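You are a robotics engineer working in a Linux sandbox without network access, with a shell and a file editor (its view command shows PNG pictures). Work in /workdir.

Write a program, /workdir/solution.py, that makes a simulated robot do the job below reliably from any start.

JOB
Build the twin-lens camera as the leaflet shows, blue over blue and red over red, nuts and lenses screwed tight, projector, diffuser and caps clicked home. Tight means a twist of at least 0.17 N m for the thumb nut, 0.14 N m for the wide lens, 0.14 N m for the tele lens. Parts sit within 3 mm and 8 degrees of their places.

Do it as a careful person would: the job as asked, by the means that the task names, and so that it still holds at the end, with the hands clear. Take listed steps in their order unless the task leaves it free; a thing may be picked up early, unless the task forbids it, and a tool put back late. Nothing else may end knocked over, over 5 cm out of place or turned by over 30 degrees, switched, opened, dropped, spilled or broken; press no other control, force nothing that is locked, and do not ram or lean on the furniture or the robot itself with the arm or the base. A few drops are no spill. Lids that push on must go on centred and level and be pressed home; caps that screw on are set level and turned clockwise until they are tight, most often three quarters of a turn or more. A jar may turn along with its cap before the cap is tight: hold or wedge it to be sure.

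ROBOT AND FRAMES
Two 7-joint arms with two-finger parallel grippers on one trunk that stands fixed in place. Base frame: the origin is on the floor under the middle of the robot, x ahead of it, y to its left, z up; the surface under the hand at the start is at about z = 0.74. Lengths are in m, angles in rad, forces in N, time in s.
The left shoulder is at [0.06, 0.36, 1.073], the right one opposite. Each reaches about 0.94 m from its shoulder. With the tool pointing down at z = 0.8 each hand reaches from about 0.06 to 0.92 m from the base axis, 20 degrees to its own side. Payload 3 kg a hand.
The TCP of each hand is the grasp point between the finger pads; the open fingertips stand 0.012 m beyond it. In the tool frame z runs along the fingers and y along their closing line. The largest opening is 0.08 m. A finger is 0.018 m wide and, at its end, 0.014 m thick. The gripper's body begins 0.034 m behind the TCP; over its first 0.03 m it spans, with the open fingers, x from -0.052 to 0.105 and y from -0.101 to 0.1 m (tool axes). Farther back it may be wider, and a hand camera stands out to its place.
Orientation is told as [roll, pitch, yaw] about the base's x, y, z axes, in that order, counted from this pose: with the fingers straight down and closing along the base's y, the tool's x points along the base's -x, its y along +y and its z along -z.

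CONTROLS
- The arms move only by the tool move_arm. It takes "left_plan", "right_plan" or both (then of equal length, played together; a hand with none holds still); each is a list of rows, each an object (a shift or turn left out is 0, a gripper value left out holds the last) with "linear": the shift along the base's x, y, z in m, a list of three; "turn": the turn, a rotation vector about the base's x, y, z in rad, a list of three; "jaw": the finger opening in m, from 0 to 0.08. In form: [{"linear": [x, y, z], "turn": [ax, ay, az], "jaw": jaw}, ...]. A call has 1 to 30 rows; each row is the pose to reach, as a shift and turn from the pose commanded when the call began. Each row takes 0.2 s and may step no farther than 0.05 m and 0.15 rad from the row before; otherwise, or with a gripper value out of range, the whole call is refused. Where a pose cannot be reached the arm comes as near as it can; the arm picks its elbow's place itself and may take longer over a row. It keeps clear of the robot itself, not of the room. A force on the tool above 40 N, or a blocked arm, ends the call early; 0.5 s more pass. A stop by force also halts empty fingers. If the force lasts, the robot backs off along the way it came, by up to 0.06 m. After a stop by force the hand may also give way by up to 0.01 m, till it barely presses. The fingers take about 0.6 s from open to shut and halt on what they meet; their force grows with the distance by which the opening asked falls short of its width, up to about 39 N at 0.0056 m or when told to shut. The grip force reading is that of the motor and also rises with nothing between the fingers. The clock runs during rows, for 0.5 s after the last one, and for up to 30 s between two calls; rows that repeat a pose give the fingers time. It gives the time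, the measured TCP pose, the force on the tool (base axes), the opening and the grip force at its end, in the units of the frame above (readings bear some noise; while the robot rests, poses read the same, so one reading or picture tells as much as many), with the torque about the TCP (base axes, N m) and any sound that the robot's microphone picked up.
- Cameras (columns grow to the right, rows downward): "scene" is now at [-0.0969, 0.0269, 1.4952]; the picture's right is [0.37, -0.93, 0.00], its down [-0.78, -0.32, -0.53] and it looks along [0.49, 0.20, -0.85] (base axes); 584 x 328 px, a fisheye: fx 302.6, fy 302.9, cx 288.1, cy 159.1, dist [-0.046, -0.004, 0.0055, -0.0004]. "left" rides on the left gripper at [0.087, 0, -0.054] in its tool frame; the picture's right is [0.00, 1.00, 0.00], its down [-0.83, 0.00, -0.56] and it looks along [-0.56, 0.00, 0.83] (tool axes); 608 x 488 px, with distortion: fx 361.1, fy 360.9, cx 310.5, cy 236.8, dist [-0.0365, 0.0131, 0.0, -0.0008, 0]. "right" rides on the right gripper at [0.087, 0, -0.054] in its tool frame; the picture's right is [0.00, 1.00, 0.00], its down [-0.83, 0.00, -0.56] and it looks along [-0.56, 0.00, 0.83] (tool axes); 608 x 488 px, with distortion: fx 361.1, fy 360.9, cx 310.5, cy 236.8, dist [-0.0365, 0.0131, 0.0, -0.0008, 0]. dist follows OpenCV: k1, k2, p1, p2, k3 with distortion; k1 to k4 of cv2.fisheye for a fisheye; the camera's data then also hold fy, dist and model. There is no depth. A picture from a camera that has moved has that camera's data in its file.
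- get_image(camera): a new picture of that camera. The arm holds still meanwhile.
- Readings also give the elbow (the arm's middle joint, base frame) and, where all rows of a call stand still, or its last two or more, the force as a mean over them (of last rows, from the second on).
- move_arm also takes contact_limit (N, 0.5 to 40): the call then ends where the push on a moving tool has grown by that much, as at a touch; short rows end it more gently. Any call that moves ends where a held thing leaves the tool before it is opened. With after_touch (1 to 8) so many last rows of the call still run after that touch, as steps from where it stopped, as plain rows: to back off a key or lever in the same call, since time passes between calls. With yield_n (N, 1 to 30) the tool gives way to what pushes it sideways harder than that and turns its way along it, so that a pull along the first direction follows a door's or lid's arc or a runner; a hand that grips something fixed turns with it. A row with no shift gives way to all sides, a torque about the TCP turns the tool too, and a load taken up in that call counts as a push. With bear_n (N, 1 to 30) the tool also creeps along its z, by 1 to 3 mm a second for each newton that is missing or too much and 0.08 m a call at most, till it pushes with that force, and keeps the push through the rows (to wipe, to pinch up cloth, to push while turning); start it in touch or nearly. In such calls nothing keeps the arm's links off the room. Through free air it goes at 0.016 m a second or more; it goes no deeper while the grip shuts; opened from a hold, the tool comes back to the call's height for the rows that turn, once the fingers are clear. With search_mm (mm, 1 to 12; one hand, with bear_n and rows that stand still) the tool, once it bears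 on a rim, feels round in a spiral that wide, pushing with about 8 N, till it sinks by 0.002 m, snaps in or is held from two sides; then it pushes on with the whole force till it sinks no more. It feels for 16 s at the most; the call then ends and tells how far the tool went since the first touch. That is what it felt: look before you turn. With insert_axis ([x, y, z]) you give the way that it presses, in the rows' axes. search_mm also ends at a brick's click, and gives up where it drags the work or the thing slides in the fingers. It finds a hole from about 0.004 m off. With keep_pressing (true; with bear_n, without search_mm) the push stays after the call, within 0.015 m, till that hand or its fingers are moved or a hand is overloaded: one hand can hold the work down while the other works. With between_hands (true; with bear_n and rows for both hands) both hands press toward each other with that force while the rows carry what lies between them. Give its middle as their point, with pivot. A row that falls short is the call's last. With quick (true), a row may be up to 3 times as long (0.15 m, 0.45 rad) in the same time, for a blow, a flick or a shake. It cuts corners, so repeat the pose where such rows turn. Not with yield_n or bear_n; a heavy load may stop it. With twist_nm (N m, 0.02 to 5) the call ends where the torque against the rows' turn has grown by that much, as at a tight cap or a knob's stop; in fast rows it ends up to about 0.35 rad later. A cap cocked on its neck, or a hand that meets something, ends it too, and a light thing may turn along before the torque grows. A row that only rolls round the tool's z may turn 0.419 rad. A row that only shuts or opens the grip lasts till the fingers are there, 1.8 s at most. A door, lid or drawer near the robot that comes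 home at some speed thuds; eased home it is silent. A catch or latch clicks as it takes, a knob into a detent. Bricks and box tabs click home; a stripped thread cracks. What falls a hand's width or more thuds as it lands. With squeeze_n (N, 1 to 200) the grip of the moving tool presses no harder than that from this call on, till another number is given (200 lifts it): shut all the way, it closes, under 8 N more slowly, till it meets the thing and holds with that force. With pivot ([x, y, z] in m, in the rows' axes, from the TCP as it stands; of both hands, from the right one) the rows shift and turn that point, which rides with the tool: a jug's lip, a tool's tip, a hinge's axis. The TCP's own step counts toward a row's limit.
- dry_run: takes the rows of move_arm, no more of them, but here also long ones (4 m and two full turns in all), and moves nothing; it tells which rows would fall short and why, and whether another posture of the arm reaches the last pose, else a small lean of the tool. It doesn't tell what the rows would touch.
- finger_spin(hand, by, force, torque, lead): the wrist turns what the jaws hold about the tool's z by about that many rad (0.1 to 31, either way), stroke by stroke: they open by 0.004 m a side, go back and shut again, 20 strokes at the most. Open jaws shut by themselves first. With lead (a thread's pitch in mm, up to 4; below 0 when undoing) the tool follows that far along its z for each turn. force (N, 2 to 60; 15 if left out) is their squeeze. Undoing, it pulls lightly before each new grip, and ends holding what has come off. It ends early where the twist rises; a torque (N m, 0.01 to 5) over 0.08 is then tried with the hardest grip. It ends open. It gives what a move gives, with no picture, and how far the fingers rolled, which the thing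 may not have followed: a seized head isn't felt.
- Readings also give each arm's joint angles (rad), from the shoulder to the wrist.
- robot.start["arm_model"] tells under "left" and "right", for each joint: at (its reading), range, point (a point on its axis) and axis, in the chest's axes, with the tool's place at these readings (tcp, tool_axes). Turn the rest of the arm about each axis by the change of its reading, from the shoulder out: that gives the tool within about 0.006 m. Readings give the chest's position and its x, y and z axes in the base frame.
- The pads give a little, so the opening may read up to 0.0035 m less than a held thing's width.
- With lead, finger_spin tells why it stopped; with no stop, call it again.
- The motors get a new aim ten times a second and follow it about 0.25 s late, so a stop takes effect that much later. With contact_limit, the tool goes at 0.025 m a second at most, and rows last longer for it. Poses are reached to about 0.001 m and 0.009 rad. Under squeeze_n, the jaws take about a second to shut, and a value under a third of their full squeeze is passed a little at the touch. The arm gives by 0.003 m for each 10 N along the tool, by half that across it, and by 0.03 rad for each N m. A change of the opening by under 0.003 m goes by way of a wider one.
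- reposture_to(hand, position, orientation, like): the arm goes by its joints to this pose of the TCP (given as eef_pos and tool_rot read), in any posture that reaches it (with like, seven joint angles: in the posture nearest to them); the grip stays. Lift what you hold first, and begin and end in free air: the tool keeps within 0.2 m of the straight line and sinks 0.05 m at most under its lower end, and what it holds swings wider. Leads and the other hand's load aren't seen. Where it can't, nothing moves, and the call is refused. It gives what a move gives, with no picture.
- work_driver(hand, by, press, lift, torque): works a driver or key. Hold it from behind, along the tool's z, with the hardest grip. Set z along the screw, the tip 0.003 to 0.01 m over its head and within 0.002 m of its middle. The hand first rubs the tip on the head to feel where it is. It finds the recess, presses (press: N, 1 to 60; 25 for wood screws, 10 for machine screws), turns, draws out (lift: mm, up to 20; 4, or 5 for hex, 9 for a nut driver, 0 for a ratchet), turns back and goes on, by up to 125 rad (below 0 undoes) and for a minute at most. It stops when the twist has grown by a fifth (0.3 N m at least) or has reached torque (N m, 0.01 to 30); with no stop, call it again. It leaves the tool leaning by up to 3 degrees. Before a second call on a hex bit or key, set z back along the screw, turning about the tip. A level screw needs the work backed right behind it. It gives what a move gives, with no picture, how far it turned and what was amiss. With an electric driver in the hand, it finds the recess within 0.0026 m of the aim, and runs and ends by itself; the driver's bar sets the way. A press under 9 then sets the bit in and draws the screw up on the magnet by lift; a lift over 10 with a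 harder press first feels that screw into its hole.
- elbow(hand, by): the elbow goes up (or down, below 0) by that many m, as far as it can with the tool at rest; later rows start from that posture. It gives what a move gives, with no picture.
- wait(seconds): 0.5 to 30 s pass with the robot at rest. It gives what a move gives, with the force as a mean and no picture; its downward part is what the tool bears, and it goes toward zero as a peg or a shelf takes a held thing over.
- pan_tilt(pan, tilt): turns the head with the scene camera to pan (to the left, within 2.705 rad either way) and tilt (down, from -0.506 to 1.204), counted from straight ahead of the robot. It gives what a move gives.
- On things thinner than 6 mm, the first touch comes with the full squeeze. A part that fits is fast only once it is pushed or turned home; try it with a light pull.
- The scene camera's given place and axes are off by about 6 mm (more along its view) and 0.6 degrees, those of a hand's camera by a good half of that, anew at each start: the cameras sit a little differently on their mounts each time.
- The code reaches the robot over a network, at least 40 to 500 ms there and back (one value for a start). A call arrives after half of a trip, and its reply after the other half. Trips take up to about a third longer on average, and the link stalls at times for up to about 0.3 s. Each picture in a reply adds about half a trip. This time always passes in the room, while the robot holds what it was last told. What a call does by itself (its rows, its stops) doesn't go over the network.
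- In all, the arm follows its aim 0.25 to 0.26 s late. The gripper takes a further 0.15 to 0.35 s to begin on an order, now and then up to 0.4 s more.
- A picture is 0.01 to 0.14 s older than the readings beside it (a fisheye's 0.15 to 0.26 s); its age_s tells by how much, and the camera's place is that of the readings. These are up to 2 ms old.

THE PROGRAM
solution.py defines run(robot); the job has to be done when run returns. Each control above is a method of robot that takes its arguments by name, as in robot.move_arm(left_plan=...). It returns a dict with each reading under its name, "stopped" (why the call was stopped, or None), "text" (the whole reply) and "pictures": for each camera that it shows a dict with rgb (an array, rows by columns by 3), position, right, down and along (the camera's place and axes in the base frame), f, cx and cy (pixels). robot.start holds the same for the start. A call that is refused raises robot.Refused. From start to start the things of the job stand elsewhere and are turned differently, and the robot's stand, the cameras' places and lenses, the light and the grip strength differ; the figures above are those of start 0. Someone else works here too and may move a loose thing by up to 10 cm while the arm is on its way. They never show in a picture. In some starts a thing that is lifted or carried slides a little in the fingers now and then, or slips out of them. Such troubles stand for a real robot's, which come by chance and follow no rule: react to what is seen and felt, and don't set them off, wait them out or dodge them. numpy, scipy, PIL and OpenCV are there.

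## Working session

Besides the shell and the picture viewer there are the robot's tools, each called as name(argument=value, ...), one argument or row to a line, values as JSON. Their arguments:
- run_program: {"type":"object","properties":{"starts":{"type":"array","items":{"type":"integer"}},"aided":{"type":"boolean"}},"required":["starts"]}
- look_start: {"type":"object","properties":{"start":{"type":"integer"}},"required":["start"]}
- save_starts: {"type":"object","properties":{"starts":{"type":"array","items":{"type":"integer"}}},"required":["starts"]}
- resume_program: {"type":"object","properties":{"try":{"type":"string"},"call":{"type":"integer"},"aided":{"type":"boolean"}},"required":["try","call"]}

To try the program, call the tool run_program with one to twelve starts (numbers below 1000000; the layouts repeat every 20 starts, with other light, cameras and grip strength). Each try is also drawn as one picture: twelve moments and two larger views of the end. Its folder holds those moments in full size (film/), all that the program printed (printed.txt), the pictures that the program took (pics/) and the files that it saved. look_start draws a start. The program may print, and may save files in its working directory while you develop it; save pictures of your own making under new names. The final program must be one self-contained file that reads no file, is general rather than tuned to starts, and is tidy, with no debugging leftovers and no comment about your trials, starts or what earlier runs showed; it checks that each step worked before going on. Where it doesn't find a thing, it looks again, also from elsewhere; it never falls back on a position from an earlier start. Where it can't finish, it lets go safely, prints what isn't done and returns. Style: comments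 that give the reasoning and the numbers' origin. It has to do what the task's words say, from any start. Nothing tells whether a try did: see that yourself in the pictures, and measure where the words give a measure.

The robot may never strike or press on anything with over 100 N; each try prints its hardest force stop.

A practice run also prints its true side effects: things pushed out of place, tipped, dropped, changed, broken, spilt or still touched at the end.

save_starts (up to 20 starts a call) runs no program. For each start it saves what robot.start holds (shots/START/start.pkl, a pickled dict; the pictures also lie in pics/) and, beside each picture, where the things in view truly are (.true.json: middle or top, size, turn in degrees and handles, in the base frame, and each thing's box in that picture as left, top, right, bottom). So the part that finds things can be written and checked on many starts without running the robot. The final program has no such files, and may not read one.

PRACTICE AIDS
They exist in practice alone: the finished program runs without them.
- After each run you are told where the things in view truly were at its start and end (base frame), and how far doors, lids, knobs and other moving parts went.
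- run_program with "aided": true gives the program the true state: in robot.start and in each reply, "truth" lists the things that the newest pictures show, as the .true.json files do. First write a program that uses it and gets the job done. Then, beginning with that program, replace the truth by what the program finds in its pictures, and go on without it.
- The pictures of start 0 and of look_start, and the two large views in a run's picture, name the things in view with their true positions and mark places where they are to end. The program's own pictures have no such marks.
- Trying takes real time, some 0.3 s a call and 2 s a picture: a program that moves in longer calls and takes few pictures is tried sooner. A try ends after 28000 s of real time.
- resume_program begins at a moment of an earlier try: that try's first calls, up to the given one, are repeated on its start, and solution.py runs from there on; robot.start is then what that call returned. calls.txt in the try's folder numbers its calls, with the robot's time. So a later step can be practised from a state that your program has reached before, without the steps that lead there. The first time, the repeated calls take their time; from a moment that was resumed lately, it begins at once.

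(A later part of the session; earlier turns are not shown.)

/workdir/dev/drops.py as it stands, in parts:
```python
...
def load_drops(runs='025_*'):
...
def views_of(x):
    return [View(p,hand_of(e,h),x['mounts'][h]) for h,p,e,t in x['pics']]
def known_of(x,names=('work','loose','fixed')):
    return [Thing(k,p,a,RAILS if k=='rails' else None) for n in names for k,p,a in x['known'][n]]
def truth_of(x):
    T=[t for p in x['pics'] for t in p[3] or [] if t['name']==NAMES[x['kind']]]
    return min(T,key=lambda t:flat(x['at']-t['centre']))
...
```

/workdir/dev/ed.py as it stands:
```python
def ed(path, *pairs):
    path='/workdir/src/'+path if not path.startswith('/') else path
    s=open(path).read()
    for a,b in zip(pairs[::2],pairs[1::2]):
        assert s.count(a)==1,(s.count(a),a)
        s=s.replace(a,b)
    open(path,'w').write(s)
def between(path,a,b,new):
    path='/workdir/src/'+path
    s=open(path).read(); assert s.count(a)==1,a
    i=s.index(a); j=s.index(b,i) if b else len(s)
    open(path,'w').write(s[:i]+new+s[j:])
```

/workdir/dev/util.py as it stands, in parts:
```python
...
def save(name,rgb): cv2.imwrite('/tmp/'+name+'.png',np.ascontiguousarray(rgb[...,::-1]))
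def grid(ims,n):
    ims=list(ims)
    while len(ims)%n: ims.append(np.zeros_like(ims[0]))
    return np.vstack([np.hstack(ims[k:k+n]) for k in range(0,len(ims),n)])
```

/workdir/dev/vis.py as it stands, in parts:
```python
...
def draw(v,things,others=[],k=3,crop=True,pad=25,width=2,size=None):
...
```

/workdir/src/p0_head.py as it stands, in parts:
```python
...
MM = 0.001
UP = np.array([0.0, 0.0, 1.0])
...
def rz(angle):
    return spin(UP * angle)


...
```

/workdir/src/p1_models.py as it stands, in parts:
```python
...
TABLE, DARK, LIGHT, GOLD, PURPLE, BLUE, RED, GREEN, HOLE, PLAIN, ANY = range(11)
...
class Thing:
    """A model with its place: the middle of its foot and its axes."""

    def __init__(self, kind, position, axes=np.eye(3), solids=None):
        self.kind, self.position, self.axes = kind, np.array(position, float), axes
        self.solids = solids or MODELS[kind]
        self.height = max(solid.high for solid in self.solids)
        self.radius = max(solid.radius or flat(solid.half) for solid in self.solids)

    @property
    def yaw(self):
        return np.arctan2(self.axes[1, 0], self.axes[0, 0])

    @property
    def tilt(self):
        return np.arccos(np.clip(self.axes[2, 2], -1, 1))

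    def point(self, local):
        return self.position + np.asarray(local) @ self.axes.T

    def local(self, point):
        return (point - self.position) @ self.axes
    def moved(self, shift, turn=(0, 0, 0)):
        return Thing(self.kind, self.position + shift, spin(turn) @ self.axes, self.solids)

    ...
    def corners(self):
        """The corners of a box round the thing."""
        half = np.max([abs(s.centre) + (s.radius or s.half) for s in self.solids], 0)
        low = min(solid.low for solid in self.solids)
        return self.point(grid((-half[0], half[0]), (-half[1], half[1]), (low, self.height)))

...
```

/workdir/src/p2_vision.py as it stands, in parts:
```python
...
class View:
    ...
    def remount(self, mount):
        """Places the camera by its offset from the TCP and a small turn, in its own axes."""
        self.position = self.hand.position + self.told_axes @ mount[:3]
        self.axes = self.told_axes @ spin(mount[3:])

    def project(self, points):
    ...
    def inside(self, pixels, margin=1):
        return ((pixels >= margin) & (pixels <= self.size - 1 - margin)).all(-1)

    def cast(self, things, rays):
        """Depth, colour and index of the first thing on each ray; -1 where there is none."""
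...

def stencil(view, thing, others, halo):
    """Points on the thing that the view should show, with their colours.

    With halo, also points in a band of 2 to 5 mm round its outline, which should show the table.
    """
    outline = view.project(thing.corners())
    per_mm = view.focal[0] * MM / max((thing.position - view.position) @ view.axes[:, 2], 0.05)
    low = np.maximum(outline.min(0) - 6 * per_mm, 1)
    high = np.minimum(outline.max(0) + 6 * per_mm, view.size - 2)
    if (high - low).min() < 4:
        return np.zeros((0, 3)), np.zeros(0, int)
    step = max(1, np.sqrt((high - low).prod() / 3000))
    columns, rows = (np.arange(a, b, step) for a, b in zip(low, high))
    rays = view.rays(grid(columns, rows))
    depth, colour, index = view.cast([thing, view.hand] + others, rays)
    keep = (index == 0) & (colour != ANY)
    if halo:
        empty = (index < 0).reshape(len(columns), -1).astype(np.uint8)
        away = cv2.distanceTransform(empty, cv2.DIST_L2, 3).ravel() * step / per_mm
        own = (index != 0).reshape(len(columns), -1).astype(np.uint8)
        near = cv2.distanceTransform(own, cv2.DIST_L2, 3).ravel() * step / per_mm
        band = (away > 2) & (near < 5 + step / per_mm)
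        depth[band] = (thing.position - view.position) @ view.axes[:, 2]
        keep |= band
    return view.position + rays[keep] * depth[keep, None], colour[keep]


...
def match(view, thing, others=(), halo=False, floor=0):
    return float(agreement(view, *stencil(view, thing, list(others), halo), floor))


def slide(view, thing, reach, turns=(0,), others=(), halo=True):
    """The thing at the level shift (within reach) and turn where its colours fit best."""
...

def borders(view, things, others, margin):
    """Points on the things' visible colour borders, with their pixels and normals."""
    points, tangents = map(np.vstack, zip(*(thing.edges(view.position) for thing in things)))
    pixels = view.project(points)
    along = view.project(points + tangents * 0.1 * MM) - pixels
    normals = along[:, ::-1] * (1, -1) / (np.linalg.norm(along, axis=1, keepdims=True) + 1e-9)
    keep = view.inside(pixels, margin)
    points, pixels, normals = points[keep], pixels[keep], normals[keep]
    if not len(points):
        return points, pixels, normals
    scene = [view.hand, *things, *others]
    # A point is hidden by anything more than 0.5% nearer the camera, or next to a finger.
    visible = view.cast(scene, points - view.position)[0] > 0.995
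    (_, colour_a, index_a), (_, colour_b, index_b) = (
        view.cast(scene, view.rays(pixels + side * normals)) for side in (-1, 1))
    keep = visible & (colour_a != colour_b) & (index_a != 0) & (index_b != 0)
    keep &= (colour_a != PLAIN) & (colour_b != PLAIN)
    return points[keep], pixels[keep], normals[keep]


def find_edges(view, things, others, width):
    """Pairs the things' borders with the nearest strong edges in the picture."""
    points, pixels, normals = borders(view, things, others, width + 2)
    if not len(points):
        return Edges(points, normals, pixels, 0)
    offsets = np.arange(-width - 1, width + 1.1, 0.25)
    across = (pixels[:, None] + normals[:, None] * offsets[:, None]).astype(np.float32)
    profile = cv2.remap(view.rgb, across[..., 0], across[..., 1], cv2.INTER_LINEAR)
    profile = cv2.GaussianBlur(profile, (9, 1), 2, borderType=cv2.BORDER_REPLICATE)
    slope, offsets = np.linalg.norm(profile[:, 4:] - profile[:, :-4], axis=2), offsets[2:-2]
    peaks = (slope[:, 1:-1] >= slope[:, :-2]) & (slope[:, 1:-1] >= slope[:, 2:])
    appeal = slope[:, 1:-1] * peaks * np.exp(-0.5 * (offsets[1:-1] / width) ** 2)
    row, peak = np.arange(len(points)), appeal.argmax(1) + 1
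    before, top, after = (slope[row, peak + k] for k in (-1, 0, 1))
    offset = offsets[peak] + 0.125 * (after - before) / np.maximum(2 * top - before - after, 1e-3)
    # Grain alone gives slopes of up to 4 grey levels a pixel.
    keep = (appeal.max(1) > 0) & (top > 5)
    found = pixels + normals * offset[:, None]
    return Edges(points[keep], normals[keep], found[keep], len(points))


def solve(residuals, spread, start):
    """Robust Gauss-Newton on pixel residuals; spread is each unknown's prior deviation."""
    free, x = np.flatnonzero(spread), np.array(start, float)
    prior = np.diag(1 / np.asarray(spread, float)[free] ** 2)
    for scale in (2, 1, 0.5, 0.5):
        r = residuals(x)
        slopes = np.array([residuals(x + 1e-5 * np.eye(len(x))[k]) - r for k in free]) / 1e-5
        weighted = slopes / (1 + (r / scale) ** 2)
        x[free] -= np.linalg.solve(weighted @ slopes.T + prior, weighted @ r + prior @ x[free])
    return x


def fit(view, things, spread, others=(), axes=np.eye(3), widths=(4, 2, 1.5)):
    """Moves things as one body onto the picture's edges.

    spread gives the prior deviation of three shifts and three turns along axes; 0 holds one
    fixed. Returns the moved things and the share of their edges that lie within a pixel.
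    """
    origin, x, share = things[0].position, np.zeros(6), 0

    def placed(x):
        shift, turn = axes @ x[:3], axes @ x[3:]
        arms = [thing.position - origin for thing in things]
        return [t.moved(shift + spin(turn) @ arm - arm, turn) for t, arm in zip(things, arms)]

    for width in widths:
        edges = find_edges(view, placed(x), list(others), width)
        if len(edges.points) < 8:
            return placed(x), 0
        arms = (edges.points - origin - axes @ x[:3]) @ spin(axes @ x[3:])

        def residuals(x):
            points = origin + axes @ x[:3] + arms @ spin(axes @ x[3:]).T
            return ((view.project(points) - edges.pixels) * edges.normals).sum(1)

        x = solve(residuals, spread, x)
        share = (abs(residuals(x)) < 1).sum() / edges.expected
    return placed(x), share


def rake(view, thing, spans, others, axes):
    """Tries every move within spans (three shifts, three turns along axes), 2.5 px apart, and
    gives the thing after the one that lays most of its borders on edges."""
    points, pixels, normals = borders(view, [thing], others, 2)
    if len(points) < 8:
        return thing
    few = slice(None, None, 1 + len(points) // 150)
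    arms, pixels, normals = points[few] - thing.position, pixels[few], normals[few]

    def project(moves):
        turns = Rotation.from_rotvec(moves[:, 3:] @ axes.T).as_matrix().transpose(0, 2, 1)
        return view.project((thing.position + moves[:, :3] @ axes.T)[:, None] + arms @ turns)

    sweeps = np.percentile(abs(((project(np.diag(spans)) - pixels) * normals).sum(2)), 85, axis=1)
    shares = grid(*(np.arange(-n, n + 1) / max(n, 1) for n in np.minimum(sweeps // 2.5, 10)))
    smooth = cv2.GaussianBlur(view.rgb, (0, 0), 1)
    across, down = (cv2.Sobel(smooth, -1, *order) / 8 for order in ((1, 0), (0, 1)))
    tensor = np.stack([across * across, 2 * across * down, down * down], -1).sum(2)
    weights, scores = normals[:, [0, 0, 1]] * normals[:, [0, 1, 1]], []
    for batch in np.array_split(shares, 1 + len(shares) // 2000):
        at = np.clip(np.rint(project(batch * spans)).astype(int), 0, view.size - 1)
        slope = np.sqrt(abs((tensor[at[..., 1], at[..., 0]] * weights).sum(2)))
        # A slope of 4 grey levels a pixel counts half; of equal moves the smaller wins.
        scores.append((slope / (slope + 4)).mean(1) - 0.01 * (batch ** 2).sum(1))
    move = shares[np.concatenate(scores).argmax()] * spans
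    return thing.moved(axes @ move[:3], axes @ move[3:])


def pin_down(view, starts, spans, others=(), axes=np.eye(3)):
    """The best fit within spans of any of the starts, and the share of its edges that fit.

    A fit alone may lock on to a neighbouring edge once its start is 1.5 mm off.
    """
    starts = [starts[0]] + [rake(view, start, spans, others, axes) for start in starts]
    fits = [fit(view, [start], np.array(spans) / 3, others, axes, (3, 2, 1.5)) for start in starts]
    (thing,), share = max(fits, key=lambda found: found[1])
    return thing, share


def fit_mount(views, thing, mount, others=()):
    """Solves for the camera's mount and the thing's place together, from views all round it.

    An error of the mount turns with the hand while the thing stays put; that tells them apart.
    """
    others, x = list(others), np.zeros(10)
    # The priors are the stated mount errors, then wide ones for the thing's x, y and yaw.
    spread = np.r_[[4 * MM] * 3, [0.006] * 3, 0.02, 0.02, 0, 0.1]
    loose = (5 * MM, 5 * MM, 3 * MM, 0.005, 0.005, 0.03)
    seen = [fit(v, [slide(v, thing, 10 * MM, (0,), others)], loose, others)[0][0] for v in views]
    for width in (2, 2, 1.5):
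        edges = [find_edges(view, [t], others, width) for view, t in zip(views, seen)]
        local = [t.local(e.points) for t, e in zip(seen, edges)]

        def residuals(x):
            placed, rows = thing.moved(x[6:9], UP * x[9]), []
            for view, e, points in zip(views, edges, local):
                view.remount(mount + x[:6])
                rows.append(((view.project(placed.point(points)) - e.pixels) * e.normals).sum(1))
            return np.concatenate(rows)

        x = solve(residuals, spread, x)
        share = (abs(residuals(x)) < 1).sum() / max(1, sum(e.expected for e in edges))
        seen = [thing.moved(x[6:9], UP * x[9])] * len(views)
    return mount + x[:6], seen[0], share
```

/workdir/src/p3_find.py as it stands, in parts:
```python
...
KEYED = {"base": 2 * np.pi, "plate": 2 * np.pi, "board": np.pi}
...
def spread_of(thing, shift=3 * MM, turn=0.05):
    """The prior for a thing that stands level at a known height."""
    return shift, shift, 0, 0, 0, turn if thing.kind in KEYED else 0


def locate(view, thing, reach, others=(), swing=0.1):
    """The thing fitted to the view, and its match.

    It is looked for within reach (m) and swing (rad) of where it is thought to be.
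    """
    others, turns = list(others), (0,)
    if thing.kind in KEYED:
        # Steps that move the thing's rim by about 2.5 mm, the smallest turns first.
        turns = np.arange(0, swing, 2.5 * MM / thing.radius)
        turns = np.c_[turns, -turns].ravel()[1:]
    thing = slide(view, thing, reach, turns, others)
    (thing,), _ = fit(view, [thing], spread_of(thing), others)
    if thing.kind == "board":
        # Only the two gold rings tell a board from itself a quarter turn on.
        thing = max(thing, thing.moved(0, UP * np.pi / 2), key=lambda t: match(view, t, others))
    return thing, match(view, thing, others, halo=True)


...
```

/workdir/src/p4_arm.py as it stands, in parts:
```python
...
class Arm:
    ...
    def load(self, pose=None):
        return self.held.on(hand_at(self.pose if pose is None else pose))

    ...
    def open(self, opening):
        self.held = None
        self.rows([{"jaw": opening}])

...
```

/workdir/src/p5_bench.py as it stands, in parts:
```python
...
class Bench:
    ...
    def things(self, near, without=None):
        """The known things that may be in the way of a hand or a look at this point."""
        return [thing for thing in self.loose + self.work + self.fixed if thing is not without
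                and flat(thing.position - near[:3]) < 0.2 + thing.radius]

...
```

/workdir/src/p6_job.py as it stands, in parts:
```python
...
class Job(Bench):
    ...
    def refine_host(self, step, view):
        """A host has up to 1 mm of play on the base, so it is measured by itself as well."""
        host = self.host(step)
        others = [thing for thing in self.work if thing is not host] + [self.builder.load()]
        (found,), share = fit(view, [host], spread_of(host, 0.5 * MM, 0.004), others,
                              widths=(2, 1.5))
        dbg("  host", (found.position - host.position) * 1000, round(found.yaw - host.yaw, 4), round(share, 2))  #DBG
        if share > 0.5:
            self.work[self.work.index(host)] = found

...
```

View /tmp/a.png

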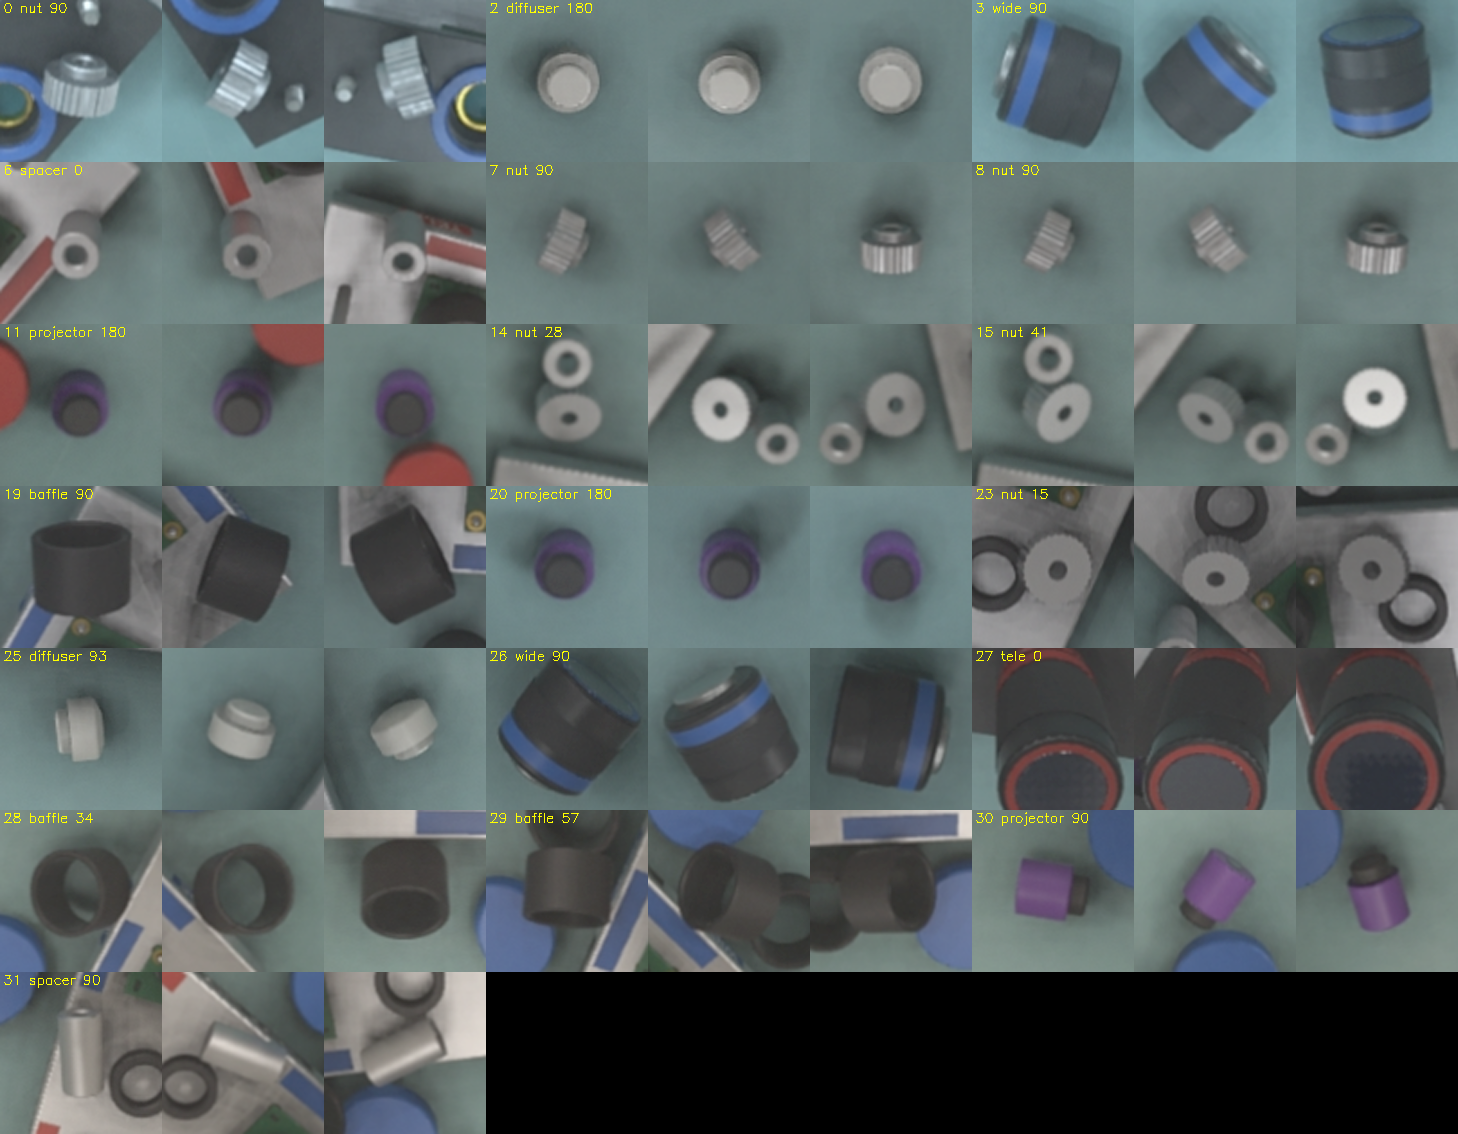

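```bash
cd /workdir/dev; cp -r ../src /tmp/src_before_hunt; grep -n "fit(" ../src/*.py | grep -v "def " | cut -c1-170; cat > /tmp/e2.py <<'EOF'
from ed import *
between('p2_vision.py','def borders(','    pixels = view.project(points)\n    along','''def borders(view, thing, others, margin):
    """Points on the thing's visible colour borders, with their pixels and normals."""
    points, tangents = thing.edges(view.position)
''')
ed('p2_vision.py','scene = [view.hand, *things, *others]','scene = [view.hand, thing, *others]',
'''def find_edges(view, things, others, width):
    """Pairs the things' borders with the nearest strong edges in the picture."""
    points, pixels, normals = borders(view, things, others, width + 2)''','''def find_edges(view, thing, others, width):
    """Pairs the thing's borders with the nearest strong edges in the picture."""
    points, pixels, normals = borders(view, thing, others, width + 2)''',
'borders(view, [thing], others, 2)','borders(view, thing, others, 2)',
'''    fits = [fit(view, [start], np.array(spans) / 3, others, axes, (3, 2, 1.5)) for start in starts]
    (thing,), share = max(fits, key=lambda found: found[1])
    return thing, share
''','''    fits = [fit([view], start, np.array(spans) / 3, others, axes, (3, 2, 1.5)) for start in starts]
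    return max(fits, key=lambda found: found[1])
''',
'fit(v, [slide(v, thing, 10 * MM, (0,), others)], loose, others)[0][0]','fit([v], slide(v, thing, 10 * MM, (0,), others), loose, others)[0]',
'find_edges(view, [t], others, width)','find_edges(view, t, others, width)',
'''    smooth = cv2.GaussianBlur(view.rgb, (0, 0), 1)
    across, down = (cv2.Sobel(smooth, -1, *order) / 8 for order in ((1, 0), (0, 1)))
    tensor = np.stack([across * across, 2 * across * down, down * down], -1).sum(2)
    weights, scores''','''    tensor = slope_tensor(view)
    weights, scores''',
'def rake(','''def slope_tensor(view):
    """For each pixel, the three terms of the squared slope along a direction: xx, xy and yy."""
    smooth = cv2.GaussianBlur(view.rgb, (0, 0), 1)
    across, down = (cv2.Sobel(smooth, -1, *order) / 8 for order in ((1, 0), (0, 1)))
    return np.stack([across * across, 2 * across * down, down * down], -1).sum(2)


def rake(''')
between('p2_vision.py','def fit(view','def slope_tensor','''def fit(views, thing, spread, others=(), axes=np.eye(3), widths=(4, 2, 1.5)):
    """Moves the thing onto the pictures' edges.

    spread gives the prior deviation of three shifts and three turns along axes; 0 holds one
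    fixed. Returns the moved thing and the share of its edges that lie within a pixel.
    """
    def placed(x):
        return thing.moved(axes @ x[:3], axes @ x[3:])

    x, share = np.zeros(6), 0
    for width in widths:
        edges = [find_edges(view, placed(x), list(others), width) for view in views]
        if sum(len(e.points) for e in edges) < 8:
            return placed(x), 0
        local = [placed(x).local(e.points) for e in edges]

        def residuals(x):
            return misses(views, edges, map(placed(x).point, local))

        x = solve(residuals, spread, x)
        share = (abs(residuals(x)) < 1).sum() / sum(e.expected for e in edges)
    return placed(x), share


''')
ed('p2_vision.py','def solve(','''def misses(views, edges, points):
    """How many pixels the points lie beside the edges that they were paired with."""
    return np.concatenate([((view.project(at) - e.pixels) * e.normals).sum(1)
                           for view, e, at in zip(views, edges, points)])


def solve(''',
'''            placed, rows = thing.moved(x[6:9], UP * x[9]), []
            for view, e, points in zip(views, edges, local):
                view.remount(mount + x[:6])
                rows.append(((view.project(placed.point(points)) - e.pixels) * e.normals).sum(1))
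            return np.concatenate(rows)
''','''            for view in views:
                view.remount(mount + x[:6])
            return misses(views, edges, map(thing.moved(x[6:9], UP * x[9]).point, local))
''')
ed('p3_find.py','(thing,), _ = fit(view, [thing], spread_of(thing), others)','thing, _ = fit([view], thing, spread_of(thing), others)')
ed('p6_job.py','''        (found,), share = fit(view, [host], spread_of(host, 0.5 * MM, 0.004), others,
                              widths=(2, 1.5))''','''        found, share = fit([view], host, spread_of(host, 0.5 * MM, 0.004), others, widths=(2, 1.5))''')
EOF
PYTHONPATH=/workdir/dev python /tmp/e2.py
cat > ../src/p3b_fallen.py <<'EOF'


# ---------------------------------------------------------------- finding what has fallen

def surface(things, places, side=1):
    """The level of the things' top (or, with side -1, underside) at each place; else infinite."""
    levels = np.full(len(places), -side * np.inf)
    # Rays from 100 m off are as good as parallel.
    eye = places.mean(0) + UP * side * 100
    for thing in things:
        hits = places[:, 2] + side * 100 * (1 - thing.cast(eye, places - eye)[0])
        levels = np.maximum(levels, hits) if side > 0 else np.minimum(levels, hits)
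    return levels


class Clues:
    """What a view shows that the known things don't account for."""

    def __init__(self, view, known):
        self.view = view
        columns, rows = (np.arange(0, size, 2) for size in view.size)
        pixels = grid(rows, columns)[:, ::-1]
        rays = view.rays(pixels.astype(float))
        depth, colour = np.full(len(rays), np.inf), np.full(len(rays), TABLE)
        for thing in known + [view.hand]:
            outline = view.project(thing.corners())
            near = np.flatnonzero(((pixels > outline.min(0) - 9) & (pixels < outline.max(0) + 9))
                                  .all(1) | (thing is view.hand))
            hit, shade = thing.cast(view.position, rays[near])
            first = hit < depth[near]
            depth[near[first]], colour[near[first]] = hit[first], shade[first]
        colour = cv2.resize(colour.reshape(len(rows), -1).astype(np.uint8), tuple(view.size),
                            interpolation=cv2.INTER_NEAREST)
        # Things are known to 2 px, so a pixel may have any colour that is foreseen that near.
        near = np.ones((5, 5), np.uint8)
        self.odd = ~np.any([(cv2.dilate((colour == c).astype(np.uint8), near) > 0) & view.masks[c]
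                            for c in range(ANY + 1)], 0)
        foreseen = cv2.morphologyEx(colour, cv2.MORPH_GRADIENT, near[1:-1, 1:-1]) > 0
        # Edges are sorted into eight directions and spread by 2 px.
        angles = np.arange(8) * np.pi / 8
        normals, tensor = np.c_[np.cos(angles), np.sin(angles)], slope_tensor(view)
        slopes = np.sqrt(abs(tensor @ (normals[:, [0, 0, 1]] * normals[:, [0, 1, 1]]).T))
        edges = slopes / (slopes + 4) * (slopes / (slopes.max(2, keepdims=True) + 1e-6)) ** 4
        edges[foreseen] *= 0.5
        self.edges = cv2.GaussianBlur(cv2.dilate(edges.astype(np.float32), near[1:-1, 1:-1]),
                                      (0, 0), 1.2)

    def read(self, image, pixels, *index):
        at = np.clip(np.rint(pixels).astype(int), 0, self.view.size - 1)
        return image[(at[..., 1], at[..., 0], *index)]

    def oddness(self, places, radius):
        """The share of odd pixels round each place; NaN where the view doesn't show it."""
        view = self.view
        pixels, distance = view.project(places), (places - view.position) @ view.axes[:, 2]
        blur = 0.6 * radius * view.focal[0] / np.median(distance[view.inside(pixels)])
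        odd = self.read(cv2.GaussianBlur(self.odd.astype(np.float32), (0, 0), blur), pixels)
        hidden = view.cast([view.hand], places - view.position)[0] < 1
        return np.where(view.inside(pixels, 8) & ~hidden, odd, np.nan)

    def rate(self, thing, shifts):
        """How well the thing fits after each shift: its edges, its colours, and nothing odd
        left over round it. Each counts up to 1."""
        view = self.view
        points, _, normals = borders(view, thing, [], 2)
        area, colours = stencil(view, thing, [], True, 500)
        if len(points) < 8 or not len(area):
            return np.zeros(len(shifts))
        few = slice(None, None, 1 + len(points) // 60)
        direction = np.rint(np.arctan2(*normals[few].T[::-1]) / np.pi * 8).astype(int) % 8
        edges = self.read(self.edges, view.project(shifts[:, None] + points[few]), direction)
        pixels = view.project(shifts[:, None] + area)
        hits = self.read(view.masks.transpose(1, 2, 0), pixels, colours)
        inner = colours != TABLE
        halo = ~self.read(self.odd, pixels[:, ~inner])
        return (edges.mean(1) + hits[:, inner].sum(1) / max(1, inner.sum())
                + halo.sum(1) / max(1, halo.shape[1]))
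EOF
cat > /tmp/t1.py <<'EOF'
from drops import *
import time
D=load_drops(); ims=[]
for i in (0,6,19,23,31,27,3,28):
    x=D[i]; v=views_of(x)[0]; t0=time.time(); c=Clues(v,known_of(x)); print(time.time()-t0)
    im=gam(v.rgb.astype(np.uint8)).copy(); im[c.odd]=im[c.odd]//2+(127,0,127)
    u=v.project(np.array(truth_of(x)['centre'])); cv2.circle(im,tuple(u.astype(int).tolist()),35,(255,255,0),1)
    ims.append(cv2.resize(im,(380,305),interpolation=cv2.INTER_AREA))
save('a',util.grid(ims,4))
EOF
PYTHONPATH=/workdir/dev python /tmp/t1.py; ls ../src
```

```text
../src/p2_vision.py:276:    fits = [fit(view, [start], np.array(spans) / 3, others, axes, (3, 2, 1.5)) for start in starts]
../src/p2_vision.py:290:    seen = [fit(v, [slide(v, thing, 10 * MM, (0,), others)], loose, others)[0][0] for v in views]
../src/p3_find.py:58:    (thing,), _ = fit(view, [thing], spread_of(thing), others)
../src/p6_job.py:277:        (found,), share = fit(view, [host], spread_of(host, 0.5 * MM, 0.004), others,
p0_head.py
p1_models.py
p2_vision.py
p3_find.py
p3b_fallen.py
p4_arm.py
p5_bench.py
p6_job.pyTraceback (most recent call last):
  File "/tmp/t1.py", line 1, in <module>
    from drops import *
  File "/workdir/dev/drops.py", line 1, in <module>
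    from vis import *
  File "/workdir/dev/vis.py", line 2, in <module>
    from util import *
  File "/workdir/dev/util.py", line 1, in <module>
    import pickle, numpy as np, cv2, glob
ModuleNotFoundError: No module named 'cv2'
```

View /tmp/a.png

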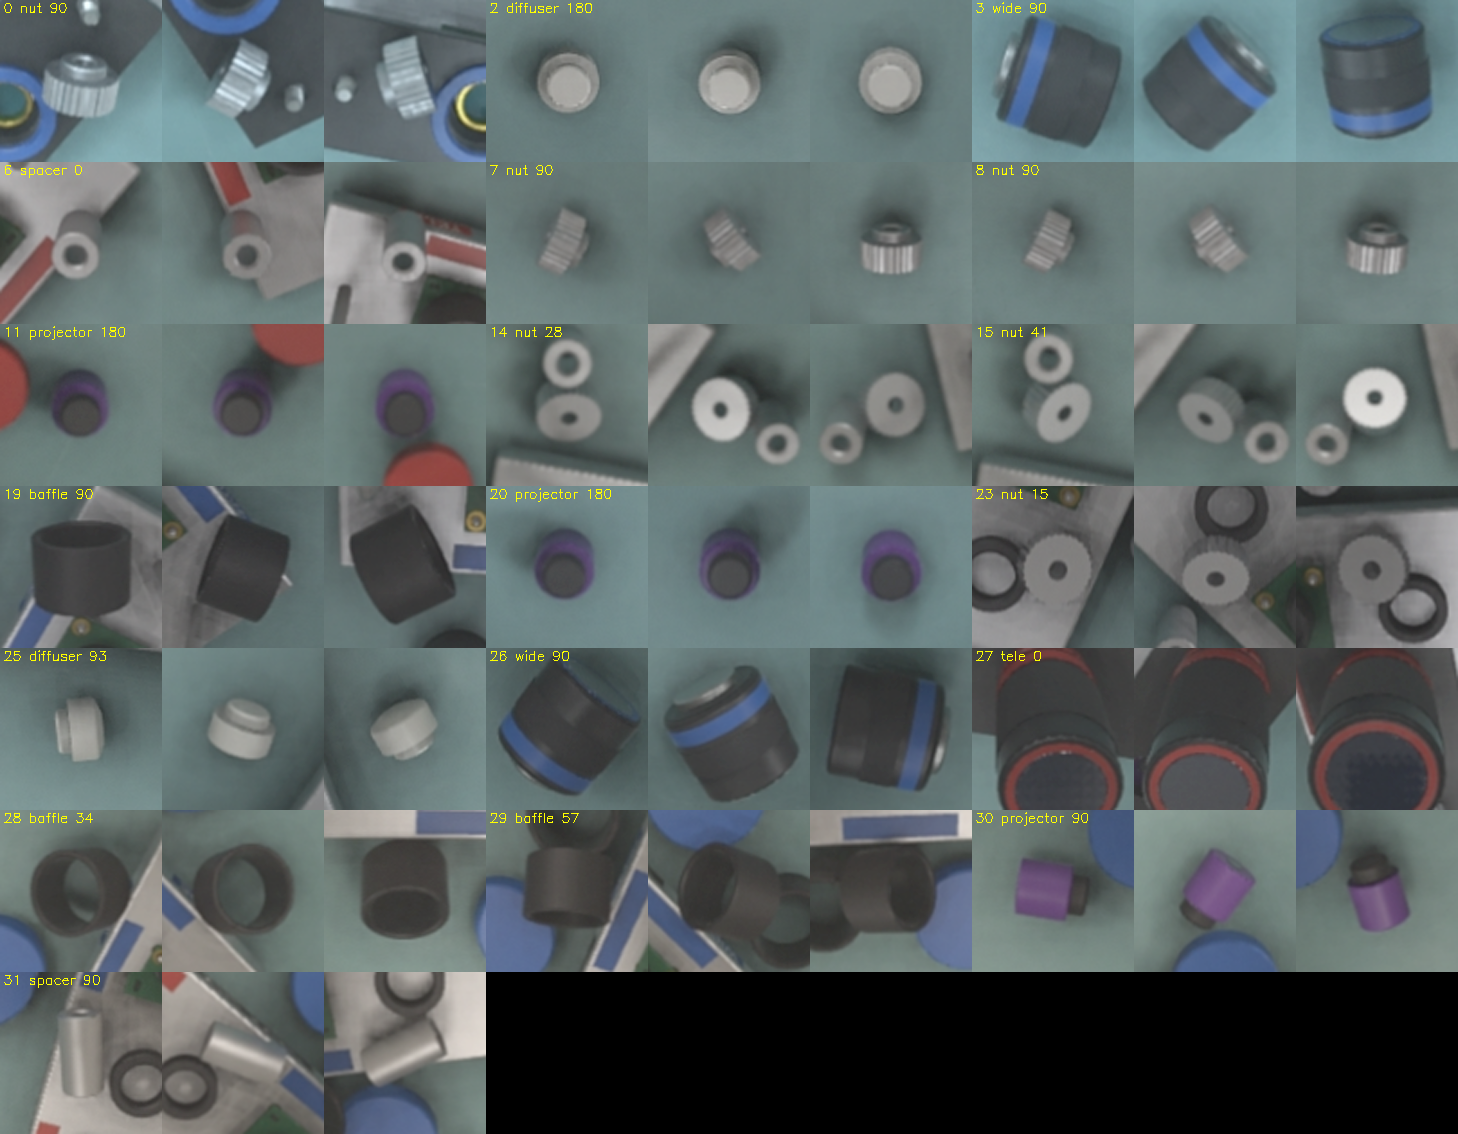

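View /tmp/a.png

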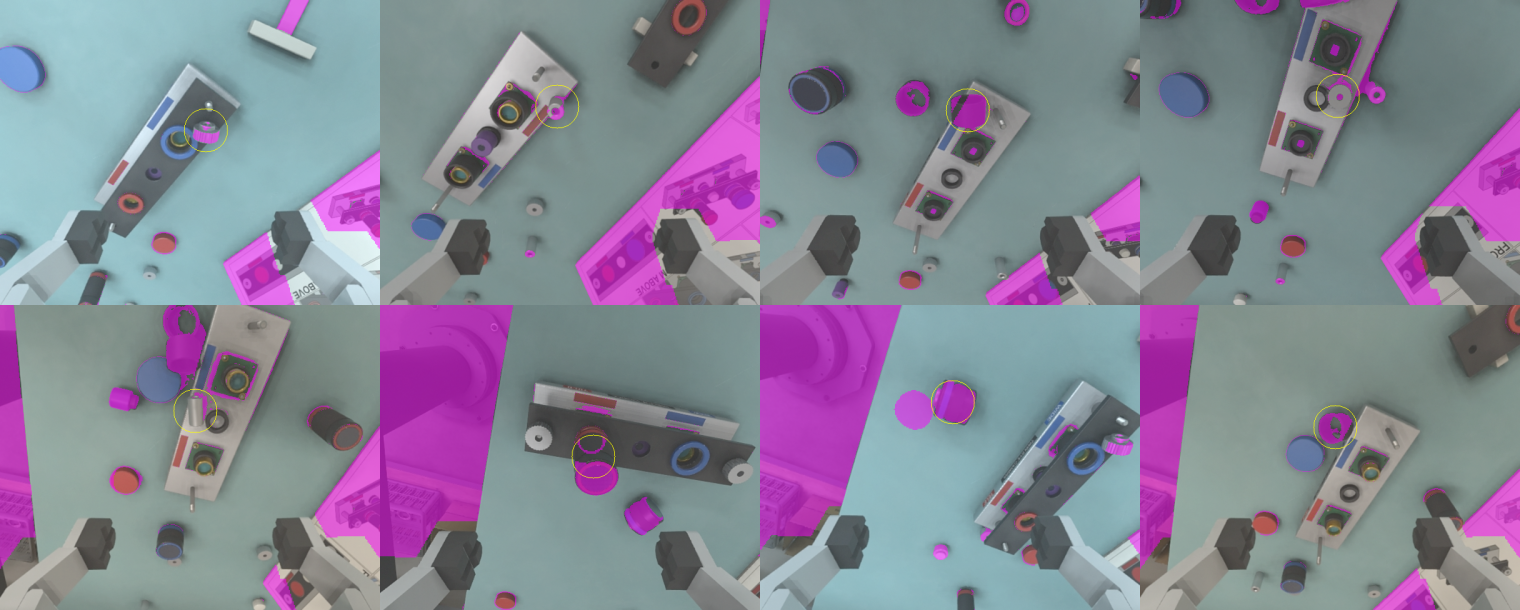

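```bash
cd /workdir/dev; cat > /tmp/e3.py <<'EOF'
from ed import *
ed('p2_vision.py','def stencil(view, thing, others, halo):','def stencil(view, thing, others, halo, rays=3000):',
'np.sqrt((high - low).prod() / 3000))','np.sqrt((high - low).prod() / rays))')
ed('p3b_fallen.py','''                            for c in range(ANY + 1)], 0)
''','''                            for c in range(ANY + 1)], 0) & ~view.masks[TABLE]
''')
open('/workdir/src/p3b_fallen.py','a').write('''

def attitudes(kind, yaw):
    """The ways in which a part may lie, 15 degrees apart. The long plate is taken to lie at
    about this yaw and face up, and needs finer steps."""
    if kind == "plate":
        angles = grid([0], np.arange(-20, 21, 2.5), np.arange(-30, 31, 15))
        return rz(yaw) @ Rotation.from_euler("ZYX", angles, degrees=True).as_matrix()
    angles = [(heading, tilt, roll) for tilt in range(0, 181, 15)
              for heading in np.linspace(0, 360, max(1, round(24 * np.sin(np.radians(tilt)))), False)
              for roll in ((0, 30, 60) if kind == "board" else (0,))]
    return Rotation.from_euler("ZYZ", angles, degrees=True).as_matrix()


def rest_shifts(thing, steps, known):
    """Shifts on a level grid, each with the lift after which the thing rests on the table or on
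    known things. The thing's middle is on the table, and steps count in 3 mm."""
    cell, reach = 3 * MM, int(np.hypot(thing.radius, thing.height / 2) / (3 * MM)) + 1
    span = np.arange(-reach, reach + 1)
    own = grid(span, span, [0])
    under = surface([thing], thing.middle + own * cell, -1)
    own, under = own[np.isfinite(under)], under[np.isfinite(under)]
    places = thing.middle + (steps[:, None] + own).reshape(-1, 3) * cell
    return steps * cell + UP * (known(places).reshape(len(steps), -1) - under).max(1, keepdims=True)


def hunt(clues, kind, point, known, starts=(), yaw=0):
    """The part in its likeliest pose within 18 mm of a point on the table, and a score up to 1."""
    views, cell = [clue.view for clue in clues], 3 * MM
    span = np.arange(-50, 51)
    levels = np.maximum(point[2], surface(known, point + grid(span, span, [0]) * cell))
    levels = levels.reshape(len(span), -1)

    def support(places):
        at = np.clip(np.rint((places - point) / cell).astype(int) + 50, 0, 100)
        return levels[at[:, 0], at[:, 1]]

    steps, ranked = grid(span[44:-44], span[44:-44], [0]), []
    for axes in attitudes(kind, yaw):
        thing = Thing(kind, point, axes)
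        thing = thing.moved(point - thing.middle)
        shifts = rest_shifts(thing, steps, support)
        middle = UP * np.median(shifts[:, 2])
        rating = sum(clue.rate(thing.moved(middle), shifts - middle) for clue in clues)
        ranked.append((rating.max(), thing.moved(shifts[rating.argmax()])))
    ranked.sort(key=lambda entry: -entry[0])
    found = []
    for thing in list(starts) + [thing for _, thing in ranked[:16]]:
        spread = 3 * MM, 3 * MM, 3 * MM, 0.2, 0.2, 0.2 if kind in KEYED else 0
        thing, share = fit(views, thing, spread, known, thing.axes, (5, 3, 2, 1.5))
        colours = np.mean([match(view, thing, known, True, 0.3) for view in views])
        gap = rest_shifts(thing, np.zeros((1, 3)), support)[0, 2]
        rating = np.mean([clue.rate(thing, np.zeros((1, 3)))[0] for clue in clues])
        found.append((share, colours, gap, rating, thing))
    return found
''')
ed('p1_models.py','''    def point(self, local):''','''    @property
    def middle(self):
        return self.point(UP * self.height / 2)

    def point(self, local):''')
EOF
./py /tmp/e3.py; cat > t_hunt.py <<'EOF'
from drops import *
import time
from multiprocessing import Pool
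D=load_drops()
def one(i):
    x=D[i]; V=views_of(x); K=known_of(x); t=truth_of(x); t0=time.time()
    C=[Clues(v,K) for v in V]
    p=np.r_[np.array(t['centre'][:2])+np.random.default_rng(i).uniform(-.008,.008,2),.74]
    F=hunt(C,x['kind'],p,K)
    F.sort(key=lambda f:-f[0]*f[1])
    good=lambda f: np.linalg.norm(f[-1].middle-t['centre'])<.003 and min(abs(np.degrees(f[-1].tilt)-t['tilt']),abs(180-np.degrees(f[-1].tilt)-t['tilt']) if x['kind'] in('spacer','baffle') else 99)<12
    s=lambda f:'sh %.2f col %.2f gap %4.1f r %.2f tilt %3.0f'%(f[0],f[1],f[2]*1000,f[3],np.degrees(f[-1].tilt))
    G=[f for f in F if good(f)]; B=[f for f in F if not good(f)]
    line='%2d %-9s %3d %2.0fs %s good: %s err %s | bad: %s'%(i,x['kind'],t['tilt'],time.time()-t0,'OK ' if good(F[0]) else 'XX ',s(G[0]) if G else None,np.round((G[0][-1].middle-t['centre'])*1000,1) if G else '',s(B[0]) if B else None)
    f=F[0][-1]
    return line,(f.kind,f.position,f.axes)
if __name__!='x':
    idx=[int(a) for a in sys.argv[1:]] or [i for i in range(len(D)) if i not in (8,10,17,34)]
    R=[one(i) for i in idx]
    for l,_ in R: print(l)
    pickle.dump(dict(zip(idx,[r[1] for r in R])),open('/tmp/hunt.pkl','wb'))
EOF
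time ./py t_hunt.py
```

```text
 0 nut        90  8s XX  good: sh 0.72 col 0.59 gap  0.4 r 2.07 tilt  92 err [ 0.1  0.3 -0.3] | bad: sh 0.51 col 0.86 gap  0.9 r 2.35 tilt 134
 1 nut         0  7s OK  good: sh 0.90 col 0.98 gap  0.3 r 2.80 tilt   1 err [ 0.1 -0.3 -0.2] | bad: sh 0.63 col 0.97 gap -3.8 r 2.68 tilt 179
 2 diffuser  180  7s XX  good: None err  | bad: sh 0.93 col 0.98 gap  2.7 r 2.75 tilt   0
 3 wide       90 10s OK  good: sh 0.75 col 0.92 gap  1.0 r 2.60 tilt  91 err [ 0.7 -0.4 -0.7] | bad: sh 0.38 col 0.87 gap  1.6 r 2.47 tilt 103
 4 tele        0 10s OK  good: sh 0.84 col 0.90 gap -0.2 r 2.64 tilt   0 err [ 0.6 -0.6  0.4] | bad: sh 0.76 col 0.74 gap -4.3 r 2.27 tilt 180
 5 spacer      0  7s OK  good: sh 0.80 col 0.97 gap  0.4 r 2.67 tilt   0 err [-0.8  0.5 -0.3] | bad: sh 0.62 col 0.97 gap  0.8 r 2.61 tilt  14
 6 spacer      0  7s OK  good: sh 0.86 col 0.89 gap -0.2 r 2.47 tilt 180 err [-0.8 -0.1  0.3] | bad: sh 0.57 col 0.95 gap  1.4 r 2.52 tilt  21
 7 nut        90  7s OK  good: sh 0.67 col 0.69 gap -0.4 r 1.95 tilt  95 err [ 0.1 -0.3  0.6] | bad: sh 0.50 col 0.93 gap -0.5 r 2.39 tilt 127
 9 baffle      0  9s OK  good: sh 0.91 col 0.95 gap -0.4 r 2.49 tilt   1 err [-0.2 -0.1  0.7] | bad: sh 0.43 col 0.92 gap  1.6 r 2.35 tilt 157
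11 projector 180  8s OK  good: sh 0.78 col 0.75 gap  0.3 r 2.13 tilt 179 err [0.1 0.  0.4] | bad: sh 0.70 col 0.60 gap  7.9 r 1.87 tilt   1
12 spacer      0  7s OK  good: sh 0.80 col 0.94 gap  0.5 r 2.53 tilt   1 err [-0.3  0.3 -0.4] | bad: sh 0.61 col 0.95 gap  0.8 r 2.54 tilt  14
13 spacer      0  6s XX  good: sh 0.65 col 0.94 gap  0.7 r 2.61 tilt   9 err [ 2.4 -0.7  0.1] | bad: sh 0.65 col 0.95 gap  1.0 r 2.64 tilt  15
14 nut        28  7s OK  good: sh 0.85 col 0.93 gap -1.7 r 2.62 tilt  27 err [-0.6 -0.   0.7] | bad: sh 0.60 col 0.92 gap -2.4 r 2.53 tilt 153
15 nut        41  7s OK  good: sh 0.89 col 0.97 gap -1.1 r 2.70 tilt  40 err [-0.7 -0.1  0.3] | bad: sh 0.67 col 0.95 gap -1.3 r 2.62 tilt 141
16 filter      0  7s XX  good: sh 0.91 col 0.94 gap  0.1 r 2.59 tilt   1 err [-0.1 -0.6  0. ] | bad: sh 0.95 col 0.93 gap -0.1 r 2.63 tilt 179
18 baffle      0  8s OK  good: sh 0.97 col 0.94 gap -0.4 r 2.53 tilt   1 err [ 0.  -0.2  0.6] | bad: sh 0.53 col 0.92 gap  1.6 r 2.44 tilt 160
19 baffle     90  8s OK  good: sh 0.97 col 0.99 gap -0.3 r 2.72 tilt  90 err [0.3 0.3 0. ] | bad: sh 0.51 col 0.98 gap  0.9 r 2.53 tilt  72
20 projector 180  7s OK  good: sh 0.84 col 0.75 gap  0.4 r 2.28 tilt 179 err [ 0.3 -0.1  0.3] | bad: sh 0.66 col 0.69 gap  2.4 r 2.13 tilt 167
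21 spacer      0  6s OK  good: sh 0.78 col 0.95 gap  0.2 r 2.67 tilt   2 err [-0.5 -0.5  0. ] | bad: sh 0.62 col 0.96 gap  1.3 r 2.61 tilt  17
22 spacer      0  6s OK  good: sh 0.71 col 0.96 gap  1.2 r 2.66 tilt   0 err [-0.2 -0.2 -1.1] | bad: sh 0.61 col 0.96 gap  0.7 r 2.64 tilt  22
23 nut        15  7s OK  good: sh 0.85 col 0.95 gap -0.3 r 2.48 tilt  13 err [0.1 0.3 0.1] | bad: sh 0.58 col 0.90 gap  0.0 r 2.44 tilt  14
24 nut         0  7s OK  good: sh 0.87 col 0.99 gap -0.0 r 2.81 tilt   3 err [ 0.1 -0.9  0.2] | bad: sh 0.59 col 1.00 gap -4.2 r 2.67 tilt 180
25 diffuser   93  8s OK  good: sh 0.83 col 0.96 gap -0.8 r 2.59 tilt  92 err [-1.9 -0.7  0.8] | bad: sh 0.75 col 0.82 gap -0.9 r 2.48 tilt  89
26 wide       90 11s OK  good: sh 0.67 col 0.92 gap  0.5 r 2.52 tilt  93 err [-0.2  0.   0.4] | bad: sh 0.38 col 0.87 gap  0.5 r 2.37 tilt 105
27 tele        0 10s OK  good: sh 0.75 col 0.95 gap -3.3 r 2.57 tilt   1 err [ 0.4 -0.3  0.7] | bad: sh 0.44 col 0.83 gap -0.0 r 2.36 tilt   8
28 baffle     34  8s OK  good: sh 0.95 col 0.98 gap -1.2 r 2.69 tilt 146 err [-0.   0.   0.1] | bad: sh 0.56 col 0.91 gap -0.4 r 2.42 tilt  51
29 baffle     57  8s OK  good: sh 0.74 col 0.77 gap -0.6 r 2.36 tilt 124 err [0.6 0.3 0.6] | bad: sh 0.48 col 0.73 gap  0.6 r 2.14 tilt 106
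30 projector  90  8s OK  good: sh 0.87 col 0.95 gap -0.5 r 2.52 tilt  93 err [ 0.5 -0.1  0.7] | bad: sh 0.70 col 0.88 gap -0.7 r 2.27 tilt  89
31 spacer     90  6s OK  good: sh 0.81 col 0.86 gap -0.1 r 2.42 tilt  89 err [ 0.   0.1 -0. ] | bad: sh 0.58 col 0.89 gap -1.1 r 2.33 tilt 136
32 spacer      0  6s OK  good: sh 0.79 col 0.96 gap  0.7 r 2.64 tilt   0 err [-0.1  0.7 -0.7] | bad: sh 0.67 col 0.97 gap  1.4 r 2.62 tilt  20
33 nut         0  6s OK  good: sh 0.86 col 1.00 gap  0.5 r 2.82 tilt   3 err [ 0.6  0.5 -0.3] | bad: sh 0.59 col 1.00 gap -3.7 r 2.72 tilt 179
real	4m1.880s
user	4m7.824s
sys	0m1.963s
```

```bash
cd /workdir/dev; cat > /tmp/t2.py <<'EOF'
from drops import *
D=load_drops(); H=pickle.load(open('/tmp/hunt.pkl','rb')); ims=[]
for i in [int(a) for a in sys.argv[1:]]:
    x=D[i]; V=views_of(x); K=known_of(x); t=truth_of(x); th=Thing(*H[i])
    if i in (0,2):
        best=None
        for ax in attitudes(x['kind'],0):
            c=Thing(x['kind'],[0,0,0],ax)
            if abs(np.degrees(c.tilt)-t['tilt'])>3: continue
            c=c.moved(np.array(t['centre'])-c.middle); f=fit(V,c,(MM,MM,.5*MM,.1,.1,0),K,c.axes)
            if best is None or f[1]>best[1]: best=f
        th=best[0]; H[i]=(th.kind,th.position,th.axes)
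    print(i,x['kind'],t['size'])
    for v in V: ims.append(cv2.resize(draw(v,[th],K,k=7,pad=-30),(250,250),interpolation=cv2.INTER_AREA))
pickle.dump(H,open('/tmp/hunt.pkl','wb'))
save('a',util.grid(ims,6))
EOF
./py /tmp/t2.py 0 7 2 25 11 30 3 26 16 31
```

```text
0 nut [0.024, 0.024, 0.014]
7 nut [0.024, 0.024, 0.014]
2 diffuser [0.024, 0.024, 0.018]
25 diffuser [0.024, 0.024, 0.018]
11 projector [0.022, 0.022, 0.027]
30 projector [0.022, 0.022, 0.027]
3 wide [0.04, 0.04, 0.04]
26 wide [0.04, 0.04, 0.04]
16 filter [0.02, 0.02, 0.014]
31 spacer [0.016, 0.015, 0.03]
```

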